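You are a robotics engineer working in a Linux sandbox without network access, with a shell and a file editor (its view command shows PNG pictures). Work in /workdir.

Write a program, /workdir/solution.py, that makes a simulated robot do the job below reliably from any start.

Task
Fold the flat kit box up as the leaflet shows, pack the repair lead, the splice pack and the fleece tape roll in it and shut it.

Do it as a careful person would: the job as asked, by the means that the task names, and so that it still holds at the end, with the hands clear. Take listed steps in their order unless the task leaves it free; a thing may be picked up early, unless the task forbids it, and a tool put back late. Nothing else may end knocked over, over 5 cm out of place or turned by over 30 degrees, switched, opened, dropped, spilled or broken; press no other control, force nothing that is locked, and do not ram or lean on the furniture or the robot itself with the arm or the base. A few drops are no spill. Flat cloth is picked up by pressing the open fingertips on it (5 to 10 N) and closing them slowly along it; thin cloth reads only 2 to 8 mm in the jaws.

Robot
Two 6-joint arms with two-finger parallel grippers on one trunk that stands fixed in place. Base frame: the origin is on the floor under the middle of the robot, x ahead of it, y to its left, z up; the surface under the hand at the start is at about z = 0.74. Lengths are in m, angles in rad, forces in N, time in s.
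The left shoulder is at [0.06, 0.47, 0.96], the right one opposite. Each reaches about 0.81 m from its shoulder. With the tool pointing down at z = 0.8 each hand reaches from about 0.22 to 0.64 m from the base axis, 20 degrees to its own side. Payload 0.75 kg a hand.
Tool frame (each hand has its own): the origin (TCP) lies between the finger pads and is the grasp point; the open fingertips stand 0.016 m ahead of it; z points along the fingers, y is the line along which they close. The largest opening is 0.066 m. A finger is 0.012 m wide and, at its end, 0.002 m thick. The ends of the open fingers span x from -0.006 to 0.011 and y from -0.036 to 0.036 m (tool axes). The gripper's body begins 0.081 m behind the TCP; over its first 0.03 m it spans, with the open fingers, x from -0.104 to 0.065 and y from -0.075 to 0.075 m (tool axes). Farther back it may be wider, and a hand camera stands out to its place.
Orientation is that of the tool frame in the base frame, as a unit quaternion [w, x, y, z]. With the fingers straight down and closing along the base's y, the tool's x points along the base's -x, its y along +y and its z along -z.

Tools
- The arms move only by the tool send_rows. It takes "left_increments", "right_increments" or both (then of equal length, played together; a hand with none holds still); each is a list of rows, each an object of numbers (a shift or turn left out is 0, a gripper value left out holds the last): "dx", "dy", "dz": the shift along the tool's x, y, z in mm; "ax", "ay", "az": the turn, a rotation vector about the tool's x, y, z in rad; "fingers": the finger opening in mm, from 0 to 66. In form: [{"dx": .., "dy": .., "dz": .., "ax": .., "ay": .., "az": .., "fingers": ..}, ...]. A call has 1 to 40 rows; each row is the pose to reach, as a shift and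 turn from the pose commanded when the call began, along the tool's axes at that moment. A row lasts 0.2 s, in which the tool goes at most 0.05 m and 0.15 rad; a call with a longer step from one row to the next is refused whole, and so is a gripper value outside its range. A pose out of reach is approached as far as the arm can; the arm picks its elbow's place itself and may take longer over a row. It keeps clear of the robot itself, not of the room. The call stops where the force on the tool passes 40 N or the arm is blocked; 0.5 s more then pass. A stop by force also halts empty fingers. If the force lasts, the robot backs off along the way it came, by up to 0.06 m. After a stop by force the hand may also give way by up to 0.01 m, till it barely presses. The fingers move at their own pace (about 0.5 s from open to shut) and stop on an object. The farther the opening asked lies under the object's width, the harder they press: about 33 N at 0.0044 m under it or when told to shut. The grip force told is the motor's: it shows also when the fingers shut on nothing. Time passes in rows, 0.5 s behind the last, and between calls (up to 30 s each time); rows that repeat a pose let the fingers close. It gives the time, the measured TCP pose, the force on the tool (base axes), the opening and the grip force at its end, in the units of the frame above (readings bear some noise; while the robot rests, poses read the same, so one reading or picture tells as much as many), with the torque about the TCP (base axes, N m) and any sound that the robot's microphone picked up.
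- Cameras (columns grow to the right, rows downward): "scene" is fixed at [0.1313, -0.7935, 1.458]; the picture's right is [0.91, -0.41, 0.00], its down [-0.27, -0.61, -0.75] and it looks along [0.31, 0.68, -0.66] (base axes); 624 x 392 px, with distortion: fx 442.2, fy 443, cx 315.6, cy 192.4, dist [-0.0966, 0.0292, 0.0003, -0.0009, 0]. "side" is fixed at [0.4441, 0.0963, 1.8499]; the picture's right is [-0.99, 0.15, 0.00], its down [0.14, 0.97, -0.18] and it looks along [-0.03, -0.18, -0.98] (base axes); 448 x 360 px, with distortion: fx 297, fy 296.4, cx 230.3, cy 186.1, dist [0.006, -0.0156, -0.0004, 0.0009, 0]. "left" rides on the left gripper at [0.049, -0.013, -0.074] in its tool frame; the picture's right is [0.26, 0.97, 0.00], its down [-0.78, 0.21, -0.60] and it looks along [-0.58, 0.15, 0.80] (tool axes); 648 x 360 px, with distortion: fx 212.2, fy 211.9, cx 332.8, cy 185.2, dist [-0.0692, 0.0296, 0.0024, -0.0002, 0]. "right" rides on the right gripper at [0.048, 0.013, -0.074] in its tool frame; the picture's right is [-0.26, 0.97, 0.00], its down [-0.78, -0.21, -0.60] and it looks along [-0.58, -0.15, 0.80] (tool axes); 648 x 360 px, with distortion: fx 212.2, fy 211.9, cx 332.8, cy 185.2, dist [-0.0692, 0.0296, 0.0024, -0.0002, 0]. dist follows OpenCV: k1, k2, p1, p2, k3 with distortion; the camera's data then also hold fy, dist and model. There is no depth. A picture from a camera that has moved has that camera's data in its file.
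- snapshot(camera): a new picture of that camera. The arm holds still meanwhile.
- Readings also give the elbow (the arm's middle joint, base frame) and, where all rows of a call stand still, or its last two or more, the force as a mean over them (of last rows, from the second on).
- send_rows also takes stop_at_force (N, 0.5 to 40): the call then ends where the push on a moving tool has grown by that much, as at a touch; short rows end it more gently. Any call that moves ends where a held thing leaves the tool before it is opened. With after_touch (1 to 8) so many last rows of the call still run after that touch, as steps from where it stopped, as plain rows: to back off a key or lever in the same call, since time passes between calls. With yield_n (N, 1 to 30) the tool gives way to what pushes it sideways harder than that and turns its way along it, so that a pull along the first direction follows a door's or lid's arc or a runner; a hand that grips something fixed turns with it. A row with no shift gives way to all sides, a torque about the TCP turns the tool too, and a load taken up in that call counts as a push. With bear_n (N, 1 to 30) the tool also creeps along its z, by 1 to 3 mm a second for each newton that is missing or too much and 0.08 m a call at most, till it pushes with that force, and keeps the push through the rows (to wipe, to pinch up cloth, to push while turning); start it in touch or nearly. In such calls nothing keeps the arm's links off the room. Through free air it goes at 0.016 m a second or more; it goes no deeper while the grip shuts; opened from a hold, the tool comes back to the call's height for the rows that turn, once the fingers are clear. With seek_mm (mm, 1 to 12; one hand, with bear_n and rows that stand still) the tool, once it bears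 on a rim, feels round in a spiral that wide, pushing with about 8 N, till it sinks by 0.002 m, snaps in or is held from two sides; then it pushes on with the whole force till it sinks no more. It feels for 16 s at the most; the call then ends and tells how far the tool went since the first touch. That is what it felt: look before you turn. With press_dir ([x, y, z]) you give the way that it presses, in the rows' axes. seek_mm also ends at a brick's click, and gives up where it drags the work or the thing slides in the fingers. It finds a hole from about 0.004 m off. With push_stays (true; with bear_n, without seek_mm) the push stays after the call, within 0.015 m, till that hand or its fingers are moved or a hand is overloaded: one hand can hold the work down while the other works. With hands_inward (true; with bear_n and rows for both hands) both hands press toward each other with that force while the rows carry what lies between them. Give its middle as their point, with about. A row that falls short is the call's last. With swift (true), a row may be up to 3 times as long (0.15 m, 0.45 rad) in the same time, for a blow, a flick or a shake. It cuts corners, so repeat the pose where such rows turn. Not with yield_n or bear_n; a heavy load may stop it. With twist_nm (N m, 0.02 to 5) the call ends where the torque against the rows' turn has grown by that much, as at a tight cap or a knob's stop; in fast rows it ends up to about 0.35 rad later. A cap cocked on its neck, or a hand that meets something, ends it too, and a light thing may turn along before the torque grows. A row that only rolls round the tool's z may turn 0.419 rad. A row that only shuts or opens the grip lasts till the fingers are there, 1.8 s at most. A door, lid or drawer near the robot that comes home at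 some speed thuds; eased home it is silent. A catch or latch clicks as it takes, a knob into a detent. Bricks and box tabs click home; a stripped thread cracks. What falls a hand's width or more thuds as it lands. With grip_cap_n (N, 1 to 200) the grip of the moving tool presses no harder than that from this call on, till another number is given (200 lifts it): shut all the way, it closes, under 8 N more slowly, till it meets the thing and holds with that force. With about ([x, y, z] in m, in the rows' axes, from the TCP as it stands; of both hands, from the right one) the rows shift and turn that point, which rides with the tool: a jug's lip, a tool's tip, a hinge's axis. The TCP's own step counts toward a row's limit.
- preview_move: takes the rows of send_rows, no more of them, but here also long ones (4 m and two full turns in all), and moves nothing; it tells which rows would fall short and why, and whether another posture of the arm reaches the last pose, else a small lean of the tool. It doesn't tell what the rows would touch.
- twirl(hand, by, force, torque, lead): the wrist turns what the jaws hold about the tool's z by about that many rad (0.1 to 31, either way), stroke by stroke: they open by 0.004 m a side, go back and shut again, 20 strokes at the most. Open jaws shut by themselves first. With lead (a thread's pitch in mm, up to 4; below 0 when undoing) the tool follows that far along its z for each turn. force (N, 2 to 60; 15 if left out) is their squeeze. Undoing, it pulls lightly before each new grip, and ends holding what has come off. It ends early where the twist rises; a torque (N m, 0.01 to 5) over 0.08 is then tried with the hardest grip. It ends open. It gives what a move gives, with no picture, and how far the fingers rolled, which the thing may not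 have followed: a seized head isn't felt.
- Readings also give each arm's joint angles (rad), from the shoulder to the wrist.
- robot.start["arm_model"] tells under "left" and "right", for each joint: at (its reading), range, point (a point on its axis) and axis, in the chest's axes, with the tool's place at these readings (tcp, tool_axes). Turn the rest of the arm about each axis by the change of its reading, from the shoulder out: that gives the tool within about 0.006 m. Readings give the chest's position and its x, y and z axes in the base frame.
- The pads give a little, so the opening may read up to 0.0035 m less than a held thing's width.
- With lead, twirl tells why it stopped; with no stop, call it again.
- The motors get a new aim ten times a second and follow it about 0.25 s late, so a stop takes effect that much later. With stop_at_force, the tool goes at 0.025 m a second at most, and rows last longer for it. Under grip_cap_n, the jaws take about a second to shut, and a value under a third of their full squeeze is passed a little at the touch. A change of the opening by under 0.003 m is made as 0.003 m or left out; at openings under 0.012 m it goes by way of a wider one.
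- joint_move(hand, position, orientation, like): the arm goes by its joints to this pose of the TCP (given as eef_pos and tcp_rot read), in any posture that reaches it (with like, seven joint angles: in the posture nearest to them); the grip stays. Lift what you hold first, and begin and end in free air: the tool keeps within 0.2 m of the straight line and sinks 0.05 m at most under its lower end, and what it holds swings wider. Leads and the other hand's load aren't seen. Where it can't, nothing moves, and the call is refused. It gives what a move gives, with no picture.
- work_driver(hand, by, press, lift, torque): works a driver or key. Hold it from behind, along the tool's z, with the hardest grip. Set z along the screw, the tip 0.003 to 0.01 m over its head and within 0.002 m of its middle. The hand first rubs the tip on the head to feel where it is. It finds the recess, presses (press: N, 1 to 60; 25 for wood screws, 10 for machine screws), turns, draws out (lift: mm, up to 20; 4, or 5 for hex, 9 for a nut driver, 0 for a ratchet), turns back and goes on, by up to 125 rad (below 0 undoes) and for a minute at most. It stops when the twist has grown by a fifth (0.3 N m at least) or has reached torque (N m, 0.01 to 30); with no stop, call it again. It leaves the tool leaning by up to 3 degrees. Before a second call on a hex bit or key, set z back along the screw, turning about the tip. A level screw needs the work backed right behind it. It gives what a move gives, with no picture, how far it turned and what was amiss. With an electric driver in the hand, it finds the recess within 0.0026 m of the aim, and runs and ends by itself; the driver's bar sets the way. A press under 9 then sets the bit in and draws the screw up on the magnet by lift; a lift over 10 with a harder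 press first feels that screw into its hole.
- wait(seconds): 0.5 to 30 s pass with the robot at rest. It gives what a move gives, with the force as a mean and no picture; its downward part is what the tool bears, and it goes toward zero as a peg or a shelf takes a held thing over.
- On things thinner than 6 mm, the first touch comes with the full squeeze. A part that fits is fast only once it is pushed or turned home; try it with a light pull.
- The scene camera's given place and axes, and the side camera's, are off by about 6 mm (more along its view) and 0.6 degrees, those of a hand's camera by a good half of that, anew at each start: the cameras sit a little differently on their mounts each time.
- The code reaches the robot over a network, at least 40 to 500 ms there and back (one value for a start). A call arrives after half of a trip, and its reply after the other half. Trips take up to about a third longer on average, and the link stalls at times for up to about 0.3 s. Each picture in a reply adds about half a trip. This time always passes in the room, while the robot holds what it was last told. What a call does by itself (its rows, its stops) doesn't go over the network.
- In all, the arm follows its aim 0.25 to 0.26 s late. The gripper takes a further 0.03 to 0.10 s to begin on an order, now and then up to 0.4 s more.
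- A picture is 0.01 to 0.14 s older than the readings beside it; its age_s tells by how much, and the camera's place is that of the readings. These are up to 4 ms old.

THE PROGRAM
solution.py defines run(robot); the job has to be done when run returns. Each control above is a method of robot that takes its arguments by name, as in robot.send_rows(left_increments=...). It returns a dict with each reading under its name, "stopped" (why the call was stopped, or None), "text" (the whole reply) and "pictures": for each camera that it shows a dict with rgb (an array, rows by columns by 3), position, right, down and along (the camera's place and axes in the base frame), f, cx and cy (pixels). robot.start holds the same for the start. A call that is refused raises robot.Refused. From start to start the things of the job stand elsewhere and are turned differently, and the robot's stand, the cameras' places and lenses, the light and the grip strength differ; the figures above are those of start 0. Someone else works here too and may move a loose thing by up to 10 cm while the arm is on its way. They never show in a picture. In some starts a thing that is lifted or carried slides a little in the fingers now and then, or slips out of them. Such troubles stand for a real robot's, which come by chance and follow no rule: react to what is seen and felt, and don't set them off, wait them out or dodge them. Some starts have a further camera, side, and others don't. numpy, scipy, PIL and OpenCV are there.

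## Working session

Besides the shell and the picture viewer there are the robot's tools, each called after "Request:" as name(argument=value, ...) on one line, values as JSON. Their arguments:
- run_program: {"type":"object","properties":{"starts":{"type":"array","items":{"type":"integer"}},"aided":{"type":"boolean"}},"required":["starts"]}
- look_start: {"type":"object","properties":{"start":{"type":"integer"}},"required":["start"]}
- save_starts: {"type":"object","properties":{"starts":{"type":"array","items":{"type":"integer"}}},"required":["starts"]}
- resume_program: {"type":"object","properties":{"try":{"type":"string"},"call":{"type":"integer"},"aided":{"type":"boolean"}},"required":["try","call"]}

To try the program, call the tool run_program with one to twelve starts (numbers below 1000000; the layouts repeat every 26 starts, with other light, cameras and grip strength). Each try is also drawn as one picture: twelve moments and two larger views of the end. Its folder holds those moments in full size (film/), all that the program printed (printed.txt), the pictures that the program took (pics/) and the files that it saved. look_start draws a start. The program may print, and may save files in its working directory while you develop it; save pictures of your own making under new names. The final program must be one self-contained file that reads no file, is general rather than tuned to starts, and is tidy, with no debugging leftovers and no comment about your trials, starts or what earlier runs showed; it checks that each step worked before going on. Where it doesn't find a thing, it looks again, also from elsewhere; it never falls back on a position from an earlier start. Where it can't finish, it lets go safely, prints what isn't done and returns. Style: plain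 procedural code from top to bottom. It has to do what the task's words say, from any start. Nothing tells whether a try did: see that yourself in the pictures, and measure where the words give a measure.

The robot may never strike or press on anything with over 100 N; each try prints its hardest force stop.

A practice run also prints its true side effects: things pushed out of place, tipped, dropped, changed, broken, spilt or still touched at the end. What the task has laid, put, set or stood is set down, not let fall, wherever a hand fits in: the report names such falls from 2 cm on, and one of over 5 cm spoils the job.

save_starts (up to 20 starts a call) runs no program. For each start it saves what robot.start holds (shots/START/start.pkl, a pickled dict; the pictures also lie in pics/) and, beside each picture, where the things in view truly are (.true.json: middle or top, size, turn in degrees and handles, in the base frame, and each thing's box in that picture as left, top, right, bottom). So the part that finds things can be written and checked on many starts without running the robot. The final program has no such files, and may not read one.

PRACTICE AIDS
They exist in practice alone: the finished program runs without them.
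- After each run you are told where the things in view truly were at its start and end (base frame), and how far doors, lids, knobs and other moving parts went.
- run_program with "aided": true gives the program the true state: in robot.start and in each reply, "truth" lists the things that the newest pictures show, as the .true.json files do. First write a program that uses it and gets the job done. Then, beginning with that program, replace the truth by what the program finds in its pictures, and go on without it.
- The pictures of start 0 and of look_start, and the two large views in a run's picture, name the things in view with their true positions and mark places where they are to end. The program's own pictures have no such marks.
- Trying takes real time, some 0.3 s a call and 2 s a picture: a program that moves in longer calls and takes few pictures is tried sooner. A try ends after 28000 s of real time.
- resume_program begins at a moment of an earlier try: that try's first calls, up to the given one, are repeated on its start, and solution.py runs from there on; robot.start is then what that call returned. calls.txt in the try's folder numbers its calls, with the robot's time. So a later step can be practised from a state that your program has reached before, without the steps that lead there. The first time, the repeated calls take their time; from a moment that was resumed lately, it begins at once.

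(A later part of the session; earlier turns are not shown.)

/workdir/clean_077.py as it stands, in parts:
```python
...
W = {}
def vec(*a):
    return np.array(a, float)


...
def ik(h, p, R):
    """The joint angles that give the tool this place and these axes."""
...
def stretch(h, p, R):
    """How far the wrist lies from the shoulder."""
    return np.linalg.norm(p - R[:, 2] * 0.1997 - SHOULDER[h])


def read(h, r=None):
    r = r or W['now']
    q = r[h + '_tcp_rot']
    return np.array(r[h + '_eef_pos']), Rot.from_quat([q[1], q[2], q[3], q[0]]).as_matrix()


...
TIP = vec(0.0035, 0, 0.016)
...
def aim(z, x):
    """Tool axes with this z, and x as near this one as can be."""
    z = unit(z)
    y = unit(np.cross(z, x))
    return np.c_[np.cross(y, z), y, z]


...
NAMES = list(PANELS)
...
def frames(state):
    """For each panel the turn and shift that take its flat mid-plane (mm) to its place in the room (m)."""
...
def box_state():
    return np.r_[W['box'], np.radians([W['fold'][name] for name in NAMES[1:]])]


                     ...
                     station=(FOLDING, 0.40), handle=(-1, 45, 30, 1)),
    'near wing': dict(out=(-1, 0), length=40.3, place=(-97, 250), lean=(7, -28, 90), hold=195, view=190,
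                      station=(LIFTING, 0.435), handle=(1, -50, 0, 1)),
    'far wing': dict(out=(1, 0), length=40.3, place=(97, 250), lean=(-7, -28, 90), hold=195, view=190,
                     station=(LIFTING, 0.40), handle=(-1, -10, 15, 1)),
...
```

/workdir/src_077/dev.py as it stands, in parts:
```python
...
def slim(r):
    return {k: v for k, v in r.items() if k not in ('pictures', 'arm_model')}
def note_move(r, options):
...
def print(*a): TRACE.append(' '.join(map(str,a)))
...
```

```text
truly, at the end (base frame, m): flat kit box middle [0.409, -0.002, 0.741], turned 179.0 degrees; repair lead middle [0.368, -0.003, 0.753], turned 89.0 degrees; flat kit box inside top [0.409, -0.003, 0.743], turned 179.0 degrees; splice pack middle [0.449, 0.031, 0.754], turned -90.0 degrees; fleece tape roll middle [0.45, -0.054, 0.752], turned 44.0 degrees; flat kit box wall top middle [0.411, 0.097, 0.79], turned to 82.5 degrees (shut 90.0, open 0.0); flat kit box back wall middle [0.408, -0.104, 0.766], turned to 87.5 degrees (shut 90.0, open 0.0); flat kit box front wall middle [0.411, 0.1, 0.766], turned to 89.5 degrees (shut 90.0, open 0.0); flat kit box inner wall middle [0.411, 0.093, 0.767], turned to 96.6 degrees (shut 90.0, open 0.0); flat kit box left back ear middle [0.483, -0.101, 0.766], turned to 89.5 degrees (shut 90.0, open 0.0); flat kit box left front ear middle [0.483, 0.096, 0.766], turned to 89.6 degrees (shut 90.0, open 0.0); flat kit box right front ear middle [0.338, 0.098, 0.766], turned to 89.6 degrees (shut 90.0, open 0.0); flat kit box lid flap middle [0.411, 0.089, 0.763], turned to 85.3 degrees (shut 90.0, open 0.0); flat kit box right back ear middle [0.334, -0.099, 0.766], turned to 89.4 degrees (shut 90.0, open 0.0)
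truly, parts that move: flat kit box right front ear turns from 90 (shut) to 0 (open) degrees: -0 at the start, -29.6 to 140.5 on the way, 89.6 at the end; flat kit box right side turns from 90 (shut) to 0 (open) degrees: 0 at the start, 0 to 147.1 on the way, 89.7 at the end; flat kit box right lid wing turns from 90 (shut) to 0 (open) degrees: 0 at the start, -0.1 to 156 on the way, 92.6 at the end; flat kit box right back ear turns from 90 (shut) to 0 (open) degrees: 0 at the start, -29.6 to 155 on the way, 89.4 at the end; flat kit box front wall turns from 90 (shut) to 0 (open) degrees: -0 at the start, -0 to 90.7 on the way, 89.5 at the end; flat kit box wall top turns from 90 (shut) to 0 (open) degrees: -0 at the start, -0 to 98.2 on the way, 82.5 at the end; flat kit box inner wall turns from 90 (shut) to 0 (open) degrees: 0 at the start, 0 to 110.1 on the way, 96.6 at the end; flat kit box lid turns from 90 (shut) to 0 (open) degrees: 0 at the start, -9.2 to 94.5 on the way, 94.4 at the end
The box is folded, packed and shut.

start 132: the program ran to its end; ended at 1134 s after 639 calls; force stops 0; side effects: none; picture: runs/077_start132/film.png
truly, at the start (base frame, m): flat kit box middle [0.433, 0.074, 0.741], turned 149.0 degrees; repair lead middle [0.427, 0.407, 0.75], turned -69.0 degrees; flat kit box inside top [0.432, 0.072, 0.743], turned 149.0 degrees; splice pack middle [0.662, 0.346, 0.751], turned 88.0 degrees; fleece tape roll middle [0.498, -0.409, 0.749], turned -33.0 degrees; flat kit box right front ear middle [0.391, 0.248, 0.741], turned to -0.0 degrees (shut 90.0, open 0.0); flat kit box right side middle [0.325, 0.139, 0.741], turned to 0.0 degrees (shut 90.0, open 0.0); flat kit box back wall middle [0.368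, -0.034, 0.741], turned to -0.0 degrees (shut 90.0, open 0.0); flat kit box lid middle [0.305, -0.137, 0.741], turned to 0.0 degrees (shut 90.0, open 0.0); flat kit box front wall middle [0.498, 0.182, 0.741], turned to -0.0 degrees (shut 90.0, open 0.0); flat kit box left lid wing middle [0.403, -0.2, 0.741], turned to 0.0 degrees (shut 90.0, open 0.0); flat kit box left back ear middle [0.475, -0.098, 0.741], turned to 0.0 degrees (shut 90.0, open 0.0); flat kit box wall top middle [0.512, 0.205, 0.741], turned to -0.0 degrees (shut 90.0, open 0.0); flat kit box right lid wing middle [0.204, -0.08, 0.741], turned to 0.0 degrees (shut 90.0, open 0.0); flat kit box right back ear middle [0.26, 0.031, 0.741], turned to 0.0 degrees (shut 90.0, open 0.0); flat kit box inner wall middle [0.526, 0.228, 0.741], turned to 0.0 degrees (shut 90.0, open 0.0)
truly, at the end (base frame, m): flat kit box middle [0.403, 0.016, 0.741], turned -180.0 degrees; repair lead middle [0.359, 0.011, 0.753], turned 90.0 degrees; flat kit box inside top [0.403, 0.014, 0.743], turned -180.0 degrees; splice pack middle [0.443, 0.052, 0.754], turned -90.0 degrees; fleece tape roll middle [0.444, -0.039, 0.752], turned 49.0 degrees; flat kit box wall top middle [0.403, 0.114, 0.79], turned to 82.7 degrees (shut 90.0, open 0.0); flat kit box front wall middle [0.403, 0.118, 0.766], turned to 89.4 degrees (shut 90.0, open 0.0); flat kit box inner wall middle [0.403, 0.11, 0.767], turned to 96.4 degrees (shut 90.0, open 0.0); flat kit box left front ear middle [0.475, 0.114, 0.766], turned to 89.6 degrees (shut 90.0, open 0.0); flat kit box lid flap middle [0.403, 0.106, 0.763], turned to 85.3 degrees (shut 90.0, open 0.0); flat kit box right front ear middle [0.331, 0.114, 0.765], turned to 89.6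 degrees (shut 90.0, open 0.0); flat kit box back wall middle [0.404, -0.087, 0.766], turned to 87.5 degrees (shut 90.0, open 0.0); flat kit box left back ear middle [0.478, -0.082, 0.766], turned to 89.4 degrees (shut 90.0, open 0.0); flat kit box right back ear middle [0.329, -0.083, 0.765], turned to 89.4 degrees (shut 90.0, open 0.0); harness clip middle [0.779, -0.496, 0.752], turned -20.0 degrees
truly, parts that move: flat kit box right front ear turns from 90 (shut) to 0 (open) degrees: -0 at the start, -27.4 to 143.2 on the way, 89.6 at the end; flat kit box right side turns from 90 (shut) to 0 (open) degrees: 0 at the start, 0 to 146 on the way, 90.1 at the end; flat kit box back wall turns from 90 (shut) to 0 (open) degrees: -0 at the start, -12.4 to 90.6 on the way, 87.5 at the end; flat kit box lid turns from 90 (shut) to 0 (open) degrees: 0 at the start, -9 to 94.5 on the way, 94.4 at the end; flat kit box front wall turns from 90 (shut) to 0 (open) degrees: -0 at the start, -0 to 90.6 on the way, 89.4 at the end; flat kit box left lid wing turns from 90 (shut) to 0 (open) degrees: 0 at the start, 0 to 157.5 on the way, 92.8 at the end; flat kit box left back ear turns from 90 (shut) to 0 (open) degrees: 0 at the start, -51.9 to 156 on the way, 89.4 at the end; flat kit box wall top turns from 90 (shut) to 0 (open) degrees: -0 at the start, -0 to 98.2 on the way, 82.7 at the end
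The box is folded, packed and shut.
```

View /workdir/runs/077_start128/film.png

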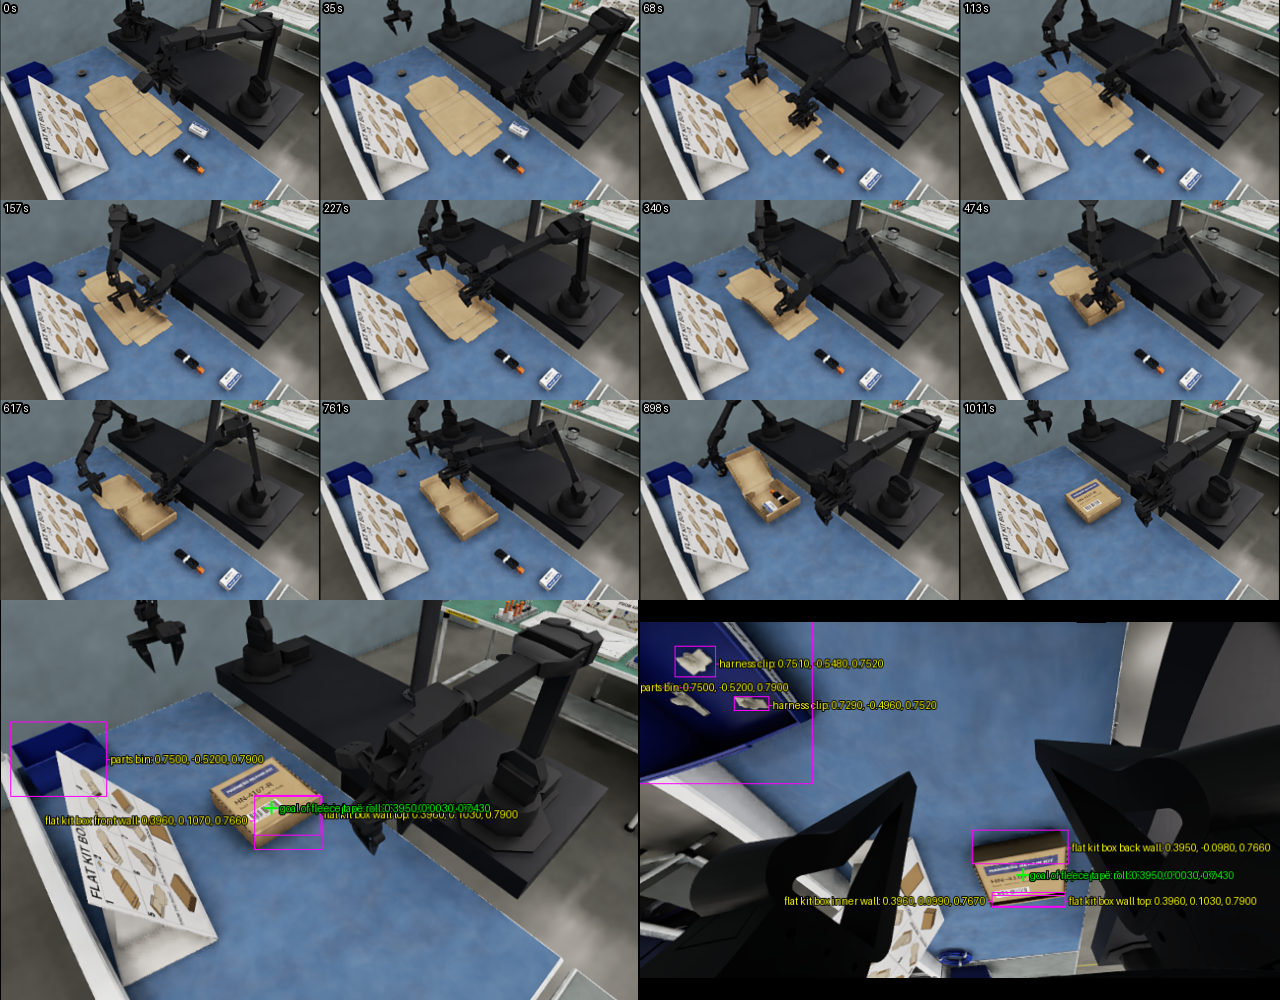

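```bash
cd /workdir; ls runs/077_start128/film; python3 - <<'E'
import glob,cv2,numpy as np,os
ims=[]
for d in sorted(glob.glob('runs/077_start*')):
    fs=sorted(glob.glob(d+'/pics/*_left.png')+glob.glob(d+'/pics/*_right.png'),key=lambda f:int(os.path.basename(f).split('_')[0]))[-2:]
    row=[cv2.imread(f)[0:260,170:500] for f in fs]
    im=np.hstack(row); cv2.putText(im,d[-3:],(4,24),0,0.8,(0,255,255),2); ims.append(im)
S=np.vstack([np.hstack(ims[i:i+2]) for i in range(0,10,2)]); cv2.imwrite('v/a.jpg',S); print(S.shape)
E
```

```text
00_0s.png
01_35s.png
02_68s.png
03_113s.png
04_157s.png
05_227s.png
06_340s.png
07_474s.png
08_617s.png
09_761s.png
10_898s.png
11_1011s.png
(1300, 1320, 3)
```

View /workdir/v/a.jpg

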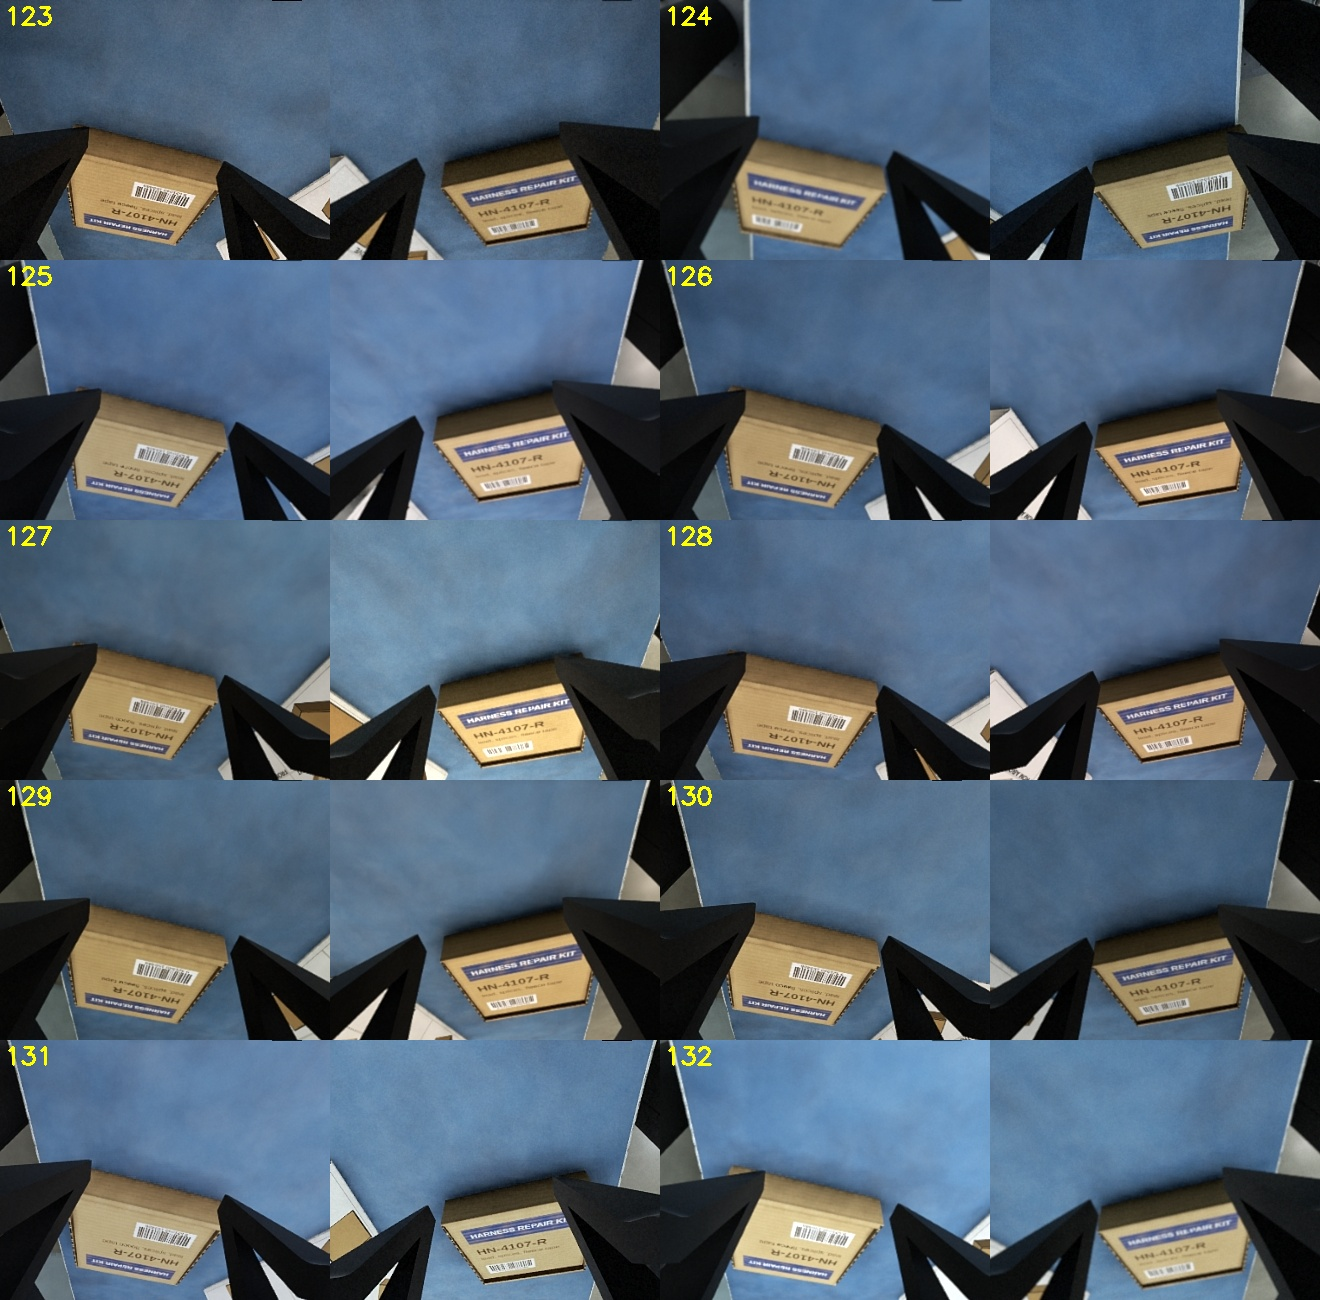

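```bash
cd /workdir && ls v | head -40 | tr '\n' ' '; python3 - <<'E'
import cv2,glob
im=cv2.imread(glob.glob('runs/077_start128/film/11_*')[0]); print(im.shape)
im=cv2.imread(glob.glob('runs/072_start110/film/11_*')[0]); print(im.shape)
E
```

```text
D.pkl a.jpg a.png b.jpg b.png hand.npy mos.png scene0.jpg scene1.jpg side0.jpg side1.jpg (400, 640, 3)
(400, 640, 3)
```

```bash
cd /workdir && python3 - <<'E'
import cv2,glob,numpy as np
best=None
for f in glob.glob('shots/*/pics/*scene.png')+glob.glob('runs/077_*/pics/000_scene.png')+glob.glob('runs/074_*/pics/000_scene.png'):
    im=cv2.imread(f); w=((im.min(2)>170)&(im.max(2).astype(int)-im.min(2)<25)).astype(np.uint8)
    w=cv2.morphologyEx(w,cv2.MORPH_CLOSE,np.ones((9,9))); w=cv2.morphologyEx(w,cv2.MORPH_OPEN,np.ones((21,21)))
    n,l,s,c=cv2.connectedComponentsWithStats(w)
    if n>1:
        k=1+s[1:,4].argmax()
        if best is None or s[k,4]>best[0][4]: best=(s[k],f)
print(best); s,f=best; im=cv2.imread(f)[max(0,s[1]-15):s[1]+s[3]+15,max(0,s[0]-15):s[0]+s[2]+15]
cv2.imwrite('v/a.jpg',cv2.resize(im,None,fx=4,fy=4,interpolation=cv2.INTER_CUBIC))
E
```

```text
(array([  121,    17,   169,   184, 18180], dtype=int32), 'shots/19/pics/000_scene.png')
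```

View /workdir/v/a.jpg

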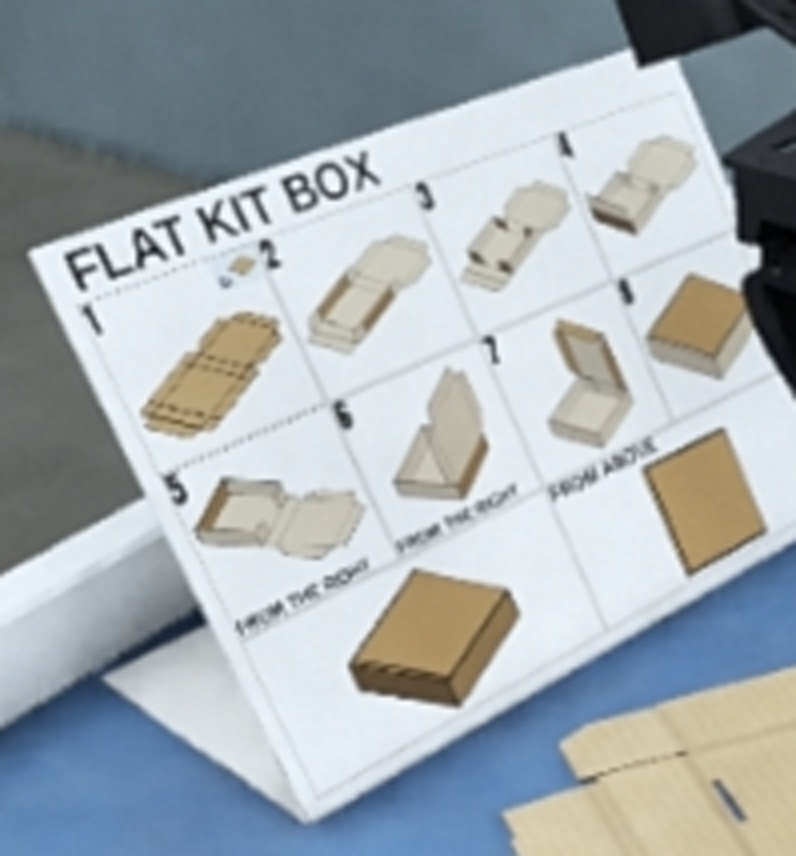

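```bash
cd /workdir
cat > an_w.py <<'E'
import pickle,numpy as np
exec(open('/workdir/clean_077.py').read())
S=pickle.load(open('/workdir/shots/0/start.pkl','rb'))
print([np.round(j['range'],2).tolist() for j in (S['arm_model']['right']['joints'] if isinstance(S['arm_model']['right'],dict) else S['arm_model']['right'])])
W['fold']=dict.fromkeys(NAMES[1:],0.0); W['far']=-1.0; W['front'],W['back']='left','right'
def pinch(name,spot,heading,side,**angles):
    keep=dict(W['fold']); W['fold'].update(angles); T,s=frames(box_state()); W['fold']=keep; k=NAMES.index(name)
    z=T[k]@vec(*heading,0); x=T[k]@vec(*side,0)
    return T[k]@vec(*spot,0)+s[k],aim(z,x)
for x,off in ((0.40,0.05),(0.43,0.05),(0.40,0.0),(0.43,0.0)):
  W['box']=vec(x,off,np.pi)
  for back in (37,55,75):
    for name,s in (('near wing',-1),('far wing',1),('flap',0)):
      for side in (1,-1):
        t=np.radians(20)
        P=[pinch(name,(s*120,305),(-s*np.sin(t),-np.cos(t)),(side*s,0),back=back,**{name:a}) if s else pinch(name,(0,360),(0,-1),(side,0),back=back,flap=a*0.7) for a in np.linspace(0,150,16)]
        Q=np.array([ik('right',p-R@TIP,R) for p,R in P]); D=[stretch('right',p-R@TIP,R) for p,R in P]
        if np.abs(np.diff(Q[:,5])).max()<2: print(x,off,back,name[:4],side,'d %.2f %.2f'%(min(D),max(D)),' '.join('%.1f..%.1f'%(a,b) for a,b in zip(Q.min(0),Q.max(0))))
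E
python3 an_w.py | awk 'NR==1 || $1==0.4 && $2==0.05 || $1==0.43 && $2==0.0'
```

```text
Traceback (most recent call last):
  File "/workdir/an_w.py", line 4, in <module>
    print([np.round(j['range'],2).tolist() for j in (S['arm_model']['right']['joints'] if isinstance(S['arm_model']['right'],dict) else S['arm_model']['right'])])
                                                     ~~~~~~~~~~~~~~~~~~~~~~~^^^^^^^^^^
KeyError: 'joints'
```

```bash
cd /workdir && python3 - <<'E'
import pickle,numpy as np
S=pickle.load(open('/workdir/shots/0/start.pkl','rb')); m=S['arm_model']['right']; print(list(m)); print(np.round(m['range'],2).tolist())
E
sed -i '4d' an_w.py; python3 an_w.py | awk '$1==0.4 && $2==0.05 || $1==0.43 && $2==0.0'
```

```text
['at', 'range', 'point', 'axis', 'slides', 'tcp', 'tool_axes']
[[-3.05, 3.05], [-1.82, 1.22], [0.0, 0.0], [0.03, 3.11], [-3.05, 3.05], [-1.83, 2.2], [-3.05, 3.05]]
0.4 0.05 37 near 1 d 0.18 0.35 0.4..0.6 -0.1..0.3 2.1..2.7 0.8..2.3 0.3..1.1 -1.4..2.3
0.4 0.05 37 far  1 d 0.38 0.54 0.2..0.3 0.3..0.9 1.1..2.0 0.7..1.2 0.6..1.5 0.0..2.9
0.4 0.05 37 far  -1 d 0.38 0.55 0.2..0.4 0.3..0.9 1.1..2.0 0.6..1.2 0.6..1.5 -3.1..-0.2
0.4 0.05 37 flap -1 d 0.35 0.54 0.1..0.9 0.2..0.8 1.1..2.1 -0.6..1.1 0.9..1.9 -0.6..0.9
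0.4 0.05 55 near 1 d 0.26 0.42 0.6..0.9 -0.2..0.2 1.8..2.4 -0.0..0.6 0.2..1.2 0.7..2.9
0.4 0.05 55 near -1 d 0.26 0.43 0.6..1.0 -0.2..0.2 1.8..2.4 -0.0..0.6 0.2..1.2 -2.4..-0.3
0.4 0.05 55 far  -1 d 0.44 0.59 0.3..0.6 0.3..0.9 0.7..1.7 0.2..0.7 0.7..1.7 -2.1..0.2
0.4 0.05 55 flap 1 d 0.40 0.60 0.4..1.0 0.1..1.2 0.3..1.9 -1.0..0.7 1.0..2.5 -3.1..-2.3
0.4 0.05 55 flap -1 d 0.41 0.61 0.4..1.0 0.1..1.3 0.2..1.9 -1.1..0.7 1.0..2.5 0.1..0.8
0.4 0.05 75 near -1 d 0.39 0.53 0.8..1.2 0.0..0.5 1.2..2.0 -0.3..0.3 0.8..1.6 -1.8..0.2
0.4 0.05 75 far  -1 d 0.54 0.66 0.5..0.8 0.5..1.1 0.2..1.2 -0.2..0.4 1.2..2.0 -1.7..0.6
0.4 0.05 75 flap -1 d 0.51 0.68 0.7..1.0 0.3..1.4 0.2..1.3 -1.6..0.2 1.3..2.6 -0.0..0.8
0.43 0.0 37 near 1 d 0.19 0.37 0.2..0.4 -0.1..0.3 2.0..2.7 0.8..1.9 0.5..1.2 -1.3..2.2
0.43 0.0 37 far  1 d 0.40 0.56 0.1..0.2 0.4..1.0 1.0..1.9 0.6..1.1 0.7..1.7 -0.0..2.9
0.43 0.0 37 flap -1 d 0.38 0.52 -0.0..0.8 0.2..0.7 1.3..2.0 -0.6..1.0 1.0..1.8 -0.6..0.8
0.43 0.0 55 near 1 d 0.25 0.42 0.5..0.7 -0.2..0.2 1.8..2.5 0.1..0.8 0.3..1.3 0.0..2.8
0.43 0.0 55 near -1 d 0.25 0.43 0.5..0.8 -0.2..0.3 1.8..2.5 0.1..0.8 0.3..1.3 -3.1..-0.4
0.43 0.0 55 far  -1 d 0.44 0.60 0.2..0.5 0.3..1.0 0.5..1.7 0.2..0.7 0.7..1.8 -2.3..0.2
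0.43 0.0 55 flap -1 d 0.42 0.59 0.3..0.9 0.2..1.0 0.7..1.8 -0.9..0.7 1.1..2.3 -0.0..0.7
0.43 0.0 75 near -1 d 0.36 0.51 0.7..1.0 -0.1..0.4 1.3..2.1 -0.3..0.3 0.7..1.6 -2.0..0.1
0.43 0.0 75 far  -1 d 0.53 0.66 0.4..0.7 0.5..1.1 0.2..1.2 -0.2..0.4 1.1..2.1 -1.8..0.5
0.43 0.0 75 flap -1 d 0.51 0.66 0.6..1.0 0.3..1.4 0.2..1.4 -1.6..0.2 1.3..2.5 -0.0..0.7
```

```bash
cd /workdir; cat > an_w.py <<'E'
import pickle,numpy as np
exec(open('/workdir/clean_077.py').read())
W['fold']=dict.fromkeys(NAMES[1:],0.0); W['far']=-1.0; W['front'],W['back']='left','right'
def pinch(name,spot,heading,side,**angles):
    keep=dict(W['fold']); W['fold'].update(angles); T,s=frames(box_state()); W['fold']=keep; k=NAMES.index(name)
    z=T[k]@vec(*heading,0); x=T[k]@vec(*side,0)
    return T[k]@vec(*spot,0)+s[k],aim(z,x)
for name,s,sts in (('near wing',-1,((0.45,0.05),(0.45,0.11))),('far wing',1,((0.38,0.0),(0.38,0.05))),('flap',0,((0.40,0.0),))):
  for x,off in sts:
    W['box']=vec(x,off,np.pi)
    for b0,b1 in ((36,36),(36,55)):
      for side in (1,-1):
        t=np.radians(27)
        P=[pinch(name,(s*121,310),(-s*np.sin(t),-np.cos(t)),(side*s,0),back=b0+(b1-b0)*min(a/60,1),**{name:a}) if s else pinch(name,(0,360),(0,-1),(side,0),back=b0,flap=a*0.7) for a in np.linspace(0,152,20)]
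        P=[(P[0][0]-P[0][1][:,2]*0.04,P[0][1])]+P
        Q=np.array([ik('right',p-R@TIP,R) for p,R in P]); D=[stretch('right',p-R@TIP,R) for p,R in P]
        if np.abs(np.diff(Q[:,5])).max()<2: print(name[:4],x,off,b1,side,'d %.2f %.2f'%(min(D),max(D)),' '.join('%.1f..%.1f'%(a,b) for a,b in zip(Q.min(0),Q.max(0))),'step %.2f'%np.abs(np.diff(Q,axis=0)).max())
E
python3 an_w.py
```

```text
near 0.45 0.05 36 1 d 0.17 0.42 0.3..0.6 -0.1..0.4 1.8..2.8 0.6..2.4 0.3..1.3 -1.6..2.4 step 0.56
near 0.45 0.05 55 1 d 0.17 0.48 0.4..0.9 -0.1..0.4 1.5..2.8 -0.1..2.4 0.1..1.4 -1.6..2.9 step 1.26
near 0.45 0.11 36 1 d 0.20 0.44 0.4..0.8 -0.0..0.5 1.7..2.7 0.5..2.7 0.2..1.3 -1.7..2.5 step 0.88
far  0.38 0.0 36 1 d 0.33 0.56 0.0..0.3 0.2..0.9 1.0..2.2 0.5..1.4 0.5..1.8 -0.3..2.9 step 0.35
far  0.38 0.0 55 1 d 0.39 0.56 0.0..0.6 0.1..0.9 1.0..1.9 0.1..0.9 0.5..1.8 1.0..2.9 step 0.20
far  0.38 0.0 55 -1 d 0.39 0.56 0.0..0.6 0.1..0.9 1.0..2.0 0.0..0.9 0.5..1.8 -2.1..-0.2 step 0.20
far  0.38 0.05 36 1 d 0.34 0.56 0.1..0.4 0.2..0.9 1.0..2.1 0.5..1.4 0.4..1.7 -0.2..2.9 step 0.40
far  0.38 0.05 55 1 d 0.42 0.57 0.1..0.7 0.2..0.9 0.9..1.8 0.0..0.9 0.5..1.7 1.2..2.9 step 0.17
far  0.38 0.05 55 -1 d 0.41 0.58 0.1..0.7 0.2..0.9 0.8..1.8 -0.0..0.9 0.5..1.8 -1.9..-0.2 step 0.16
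flap 0.4 0.0 36 -1 d 0.35 0.50 -0.1..0.8 0.1..0.6 1.4..2.1 -0.6..1.1 1.0..1.8 -0.7..0.9 step 0.14
flap 0.4 0.0 55 -1 d 0.35 0.50 -0.1..0.8 0.1..0.6 1.4..2.1 -0.6..1.1 1.0..1.8 -0.7..0.9 step 0.14
```

```bash
cd /workdir && ls && wc -l src/*.py
```

```text
__pycache__
an1.py
an10.py
an11.py
an2.py
an3.py
an4.py
an5.py
an6.py
an7.py
an8.py
an9.py
an_b.py
an_carve.py
an_d.py
an_e.py
an_f.py
an_i.py
an_j.py
an_j2.py
an_j3.py
an_k.py
an_l.py
an_lay.py
an_lay2.py
an_m.py
an_p.py
an_r.py
an_s.py
an_t.py
an_u.py
an_w.py
b.sh
clean_066.py
clean_074.py
clean_077.py
geo0.py
jt.py
keep_055.py
mk.py
pics
psheet.py
rect0.py
runs
sheet.py
shots
sm.sh
solution.py
src
src_068
src_074
src_077
start0
tk.sh
tr.sh
v
   195 src/cal.py
   115 src/dev.py
    16 src/e1.py
    10 src/e10.py
    13 src/e11.py
    10 src/e12.py
    13 src/e13.py
    13 src/e14.py
    10 src/e15.py
    22 src/e16.py
    25 src/e17.py
    22 src/e18.py
    11 src/e19.py
    28 src/e2.py
    23 src/e20.py
    15 src/e21.py
    25 src/e22.py
     7 src/e23.py
     6 src/e24.py
     5 src/e25.py
     5 src/e26.py
     9 src/e27.py
     5 src/e28.py
    26 src/e29.py
    15 src/e3.py
    10 src/e30.py
     2 src/e31.py
    21 src/e32.py
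     3 src/e33.py
    23 src/e4.py
    28 src/e5.py
    35 src/e6.py
    28 src/e7.py
     9 src/e8.py
    15 src/e9.py
   394 src/fold.py
   243 src/fold_old.py
   251 src/fold_sweep.py
   111 src/geo.py
   177 src/job.py
    71 src/lib0.py
   126 src/lid.py
    99 src/lid_v1.py
   198 src/mot.py
    76 src/mot0.py
   265 src/pack.py
   106 src/see.py
    11 src/t1.py
    19 src/t2.py
    11 src/t3.py
   196 src/trk.py
    44 src/vis0.py
  3216 total
```

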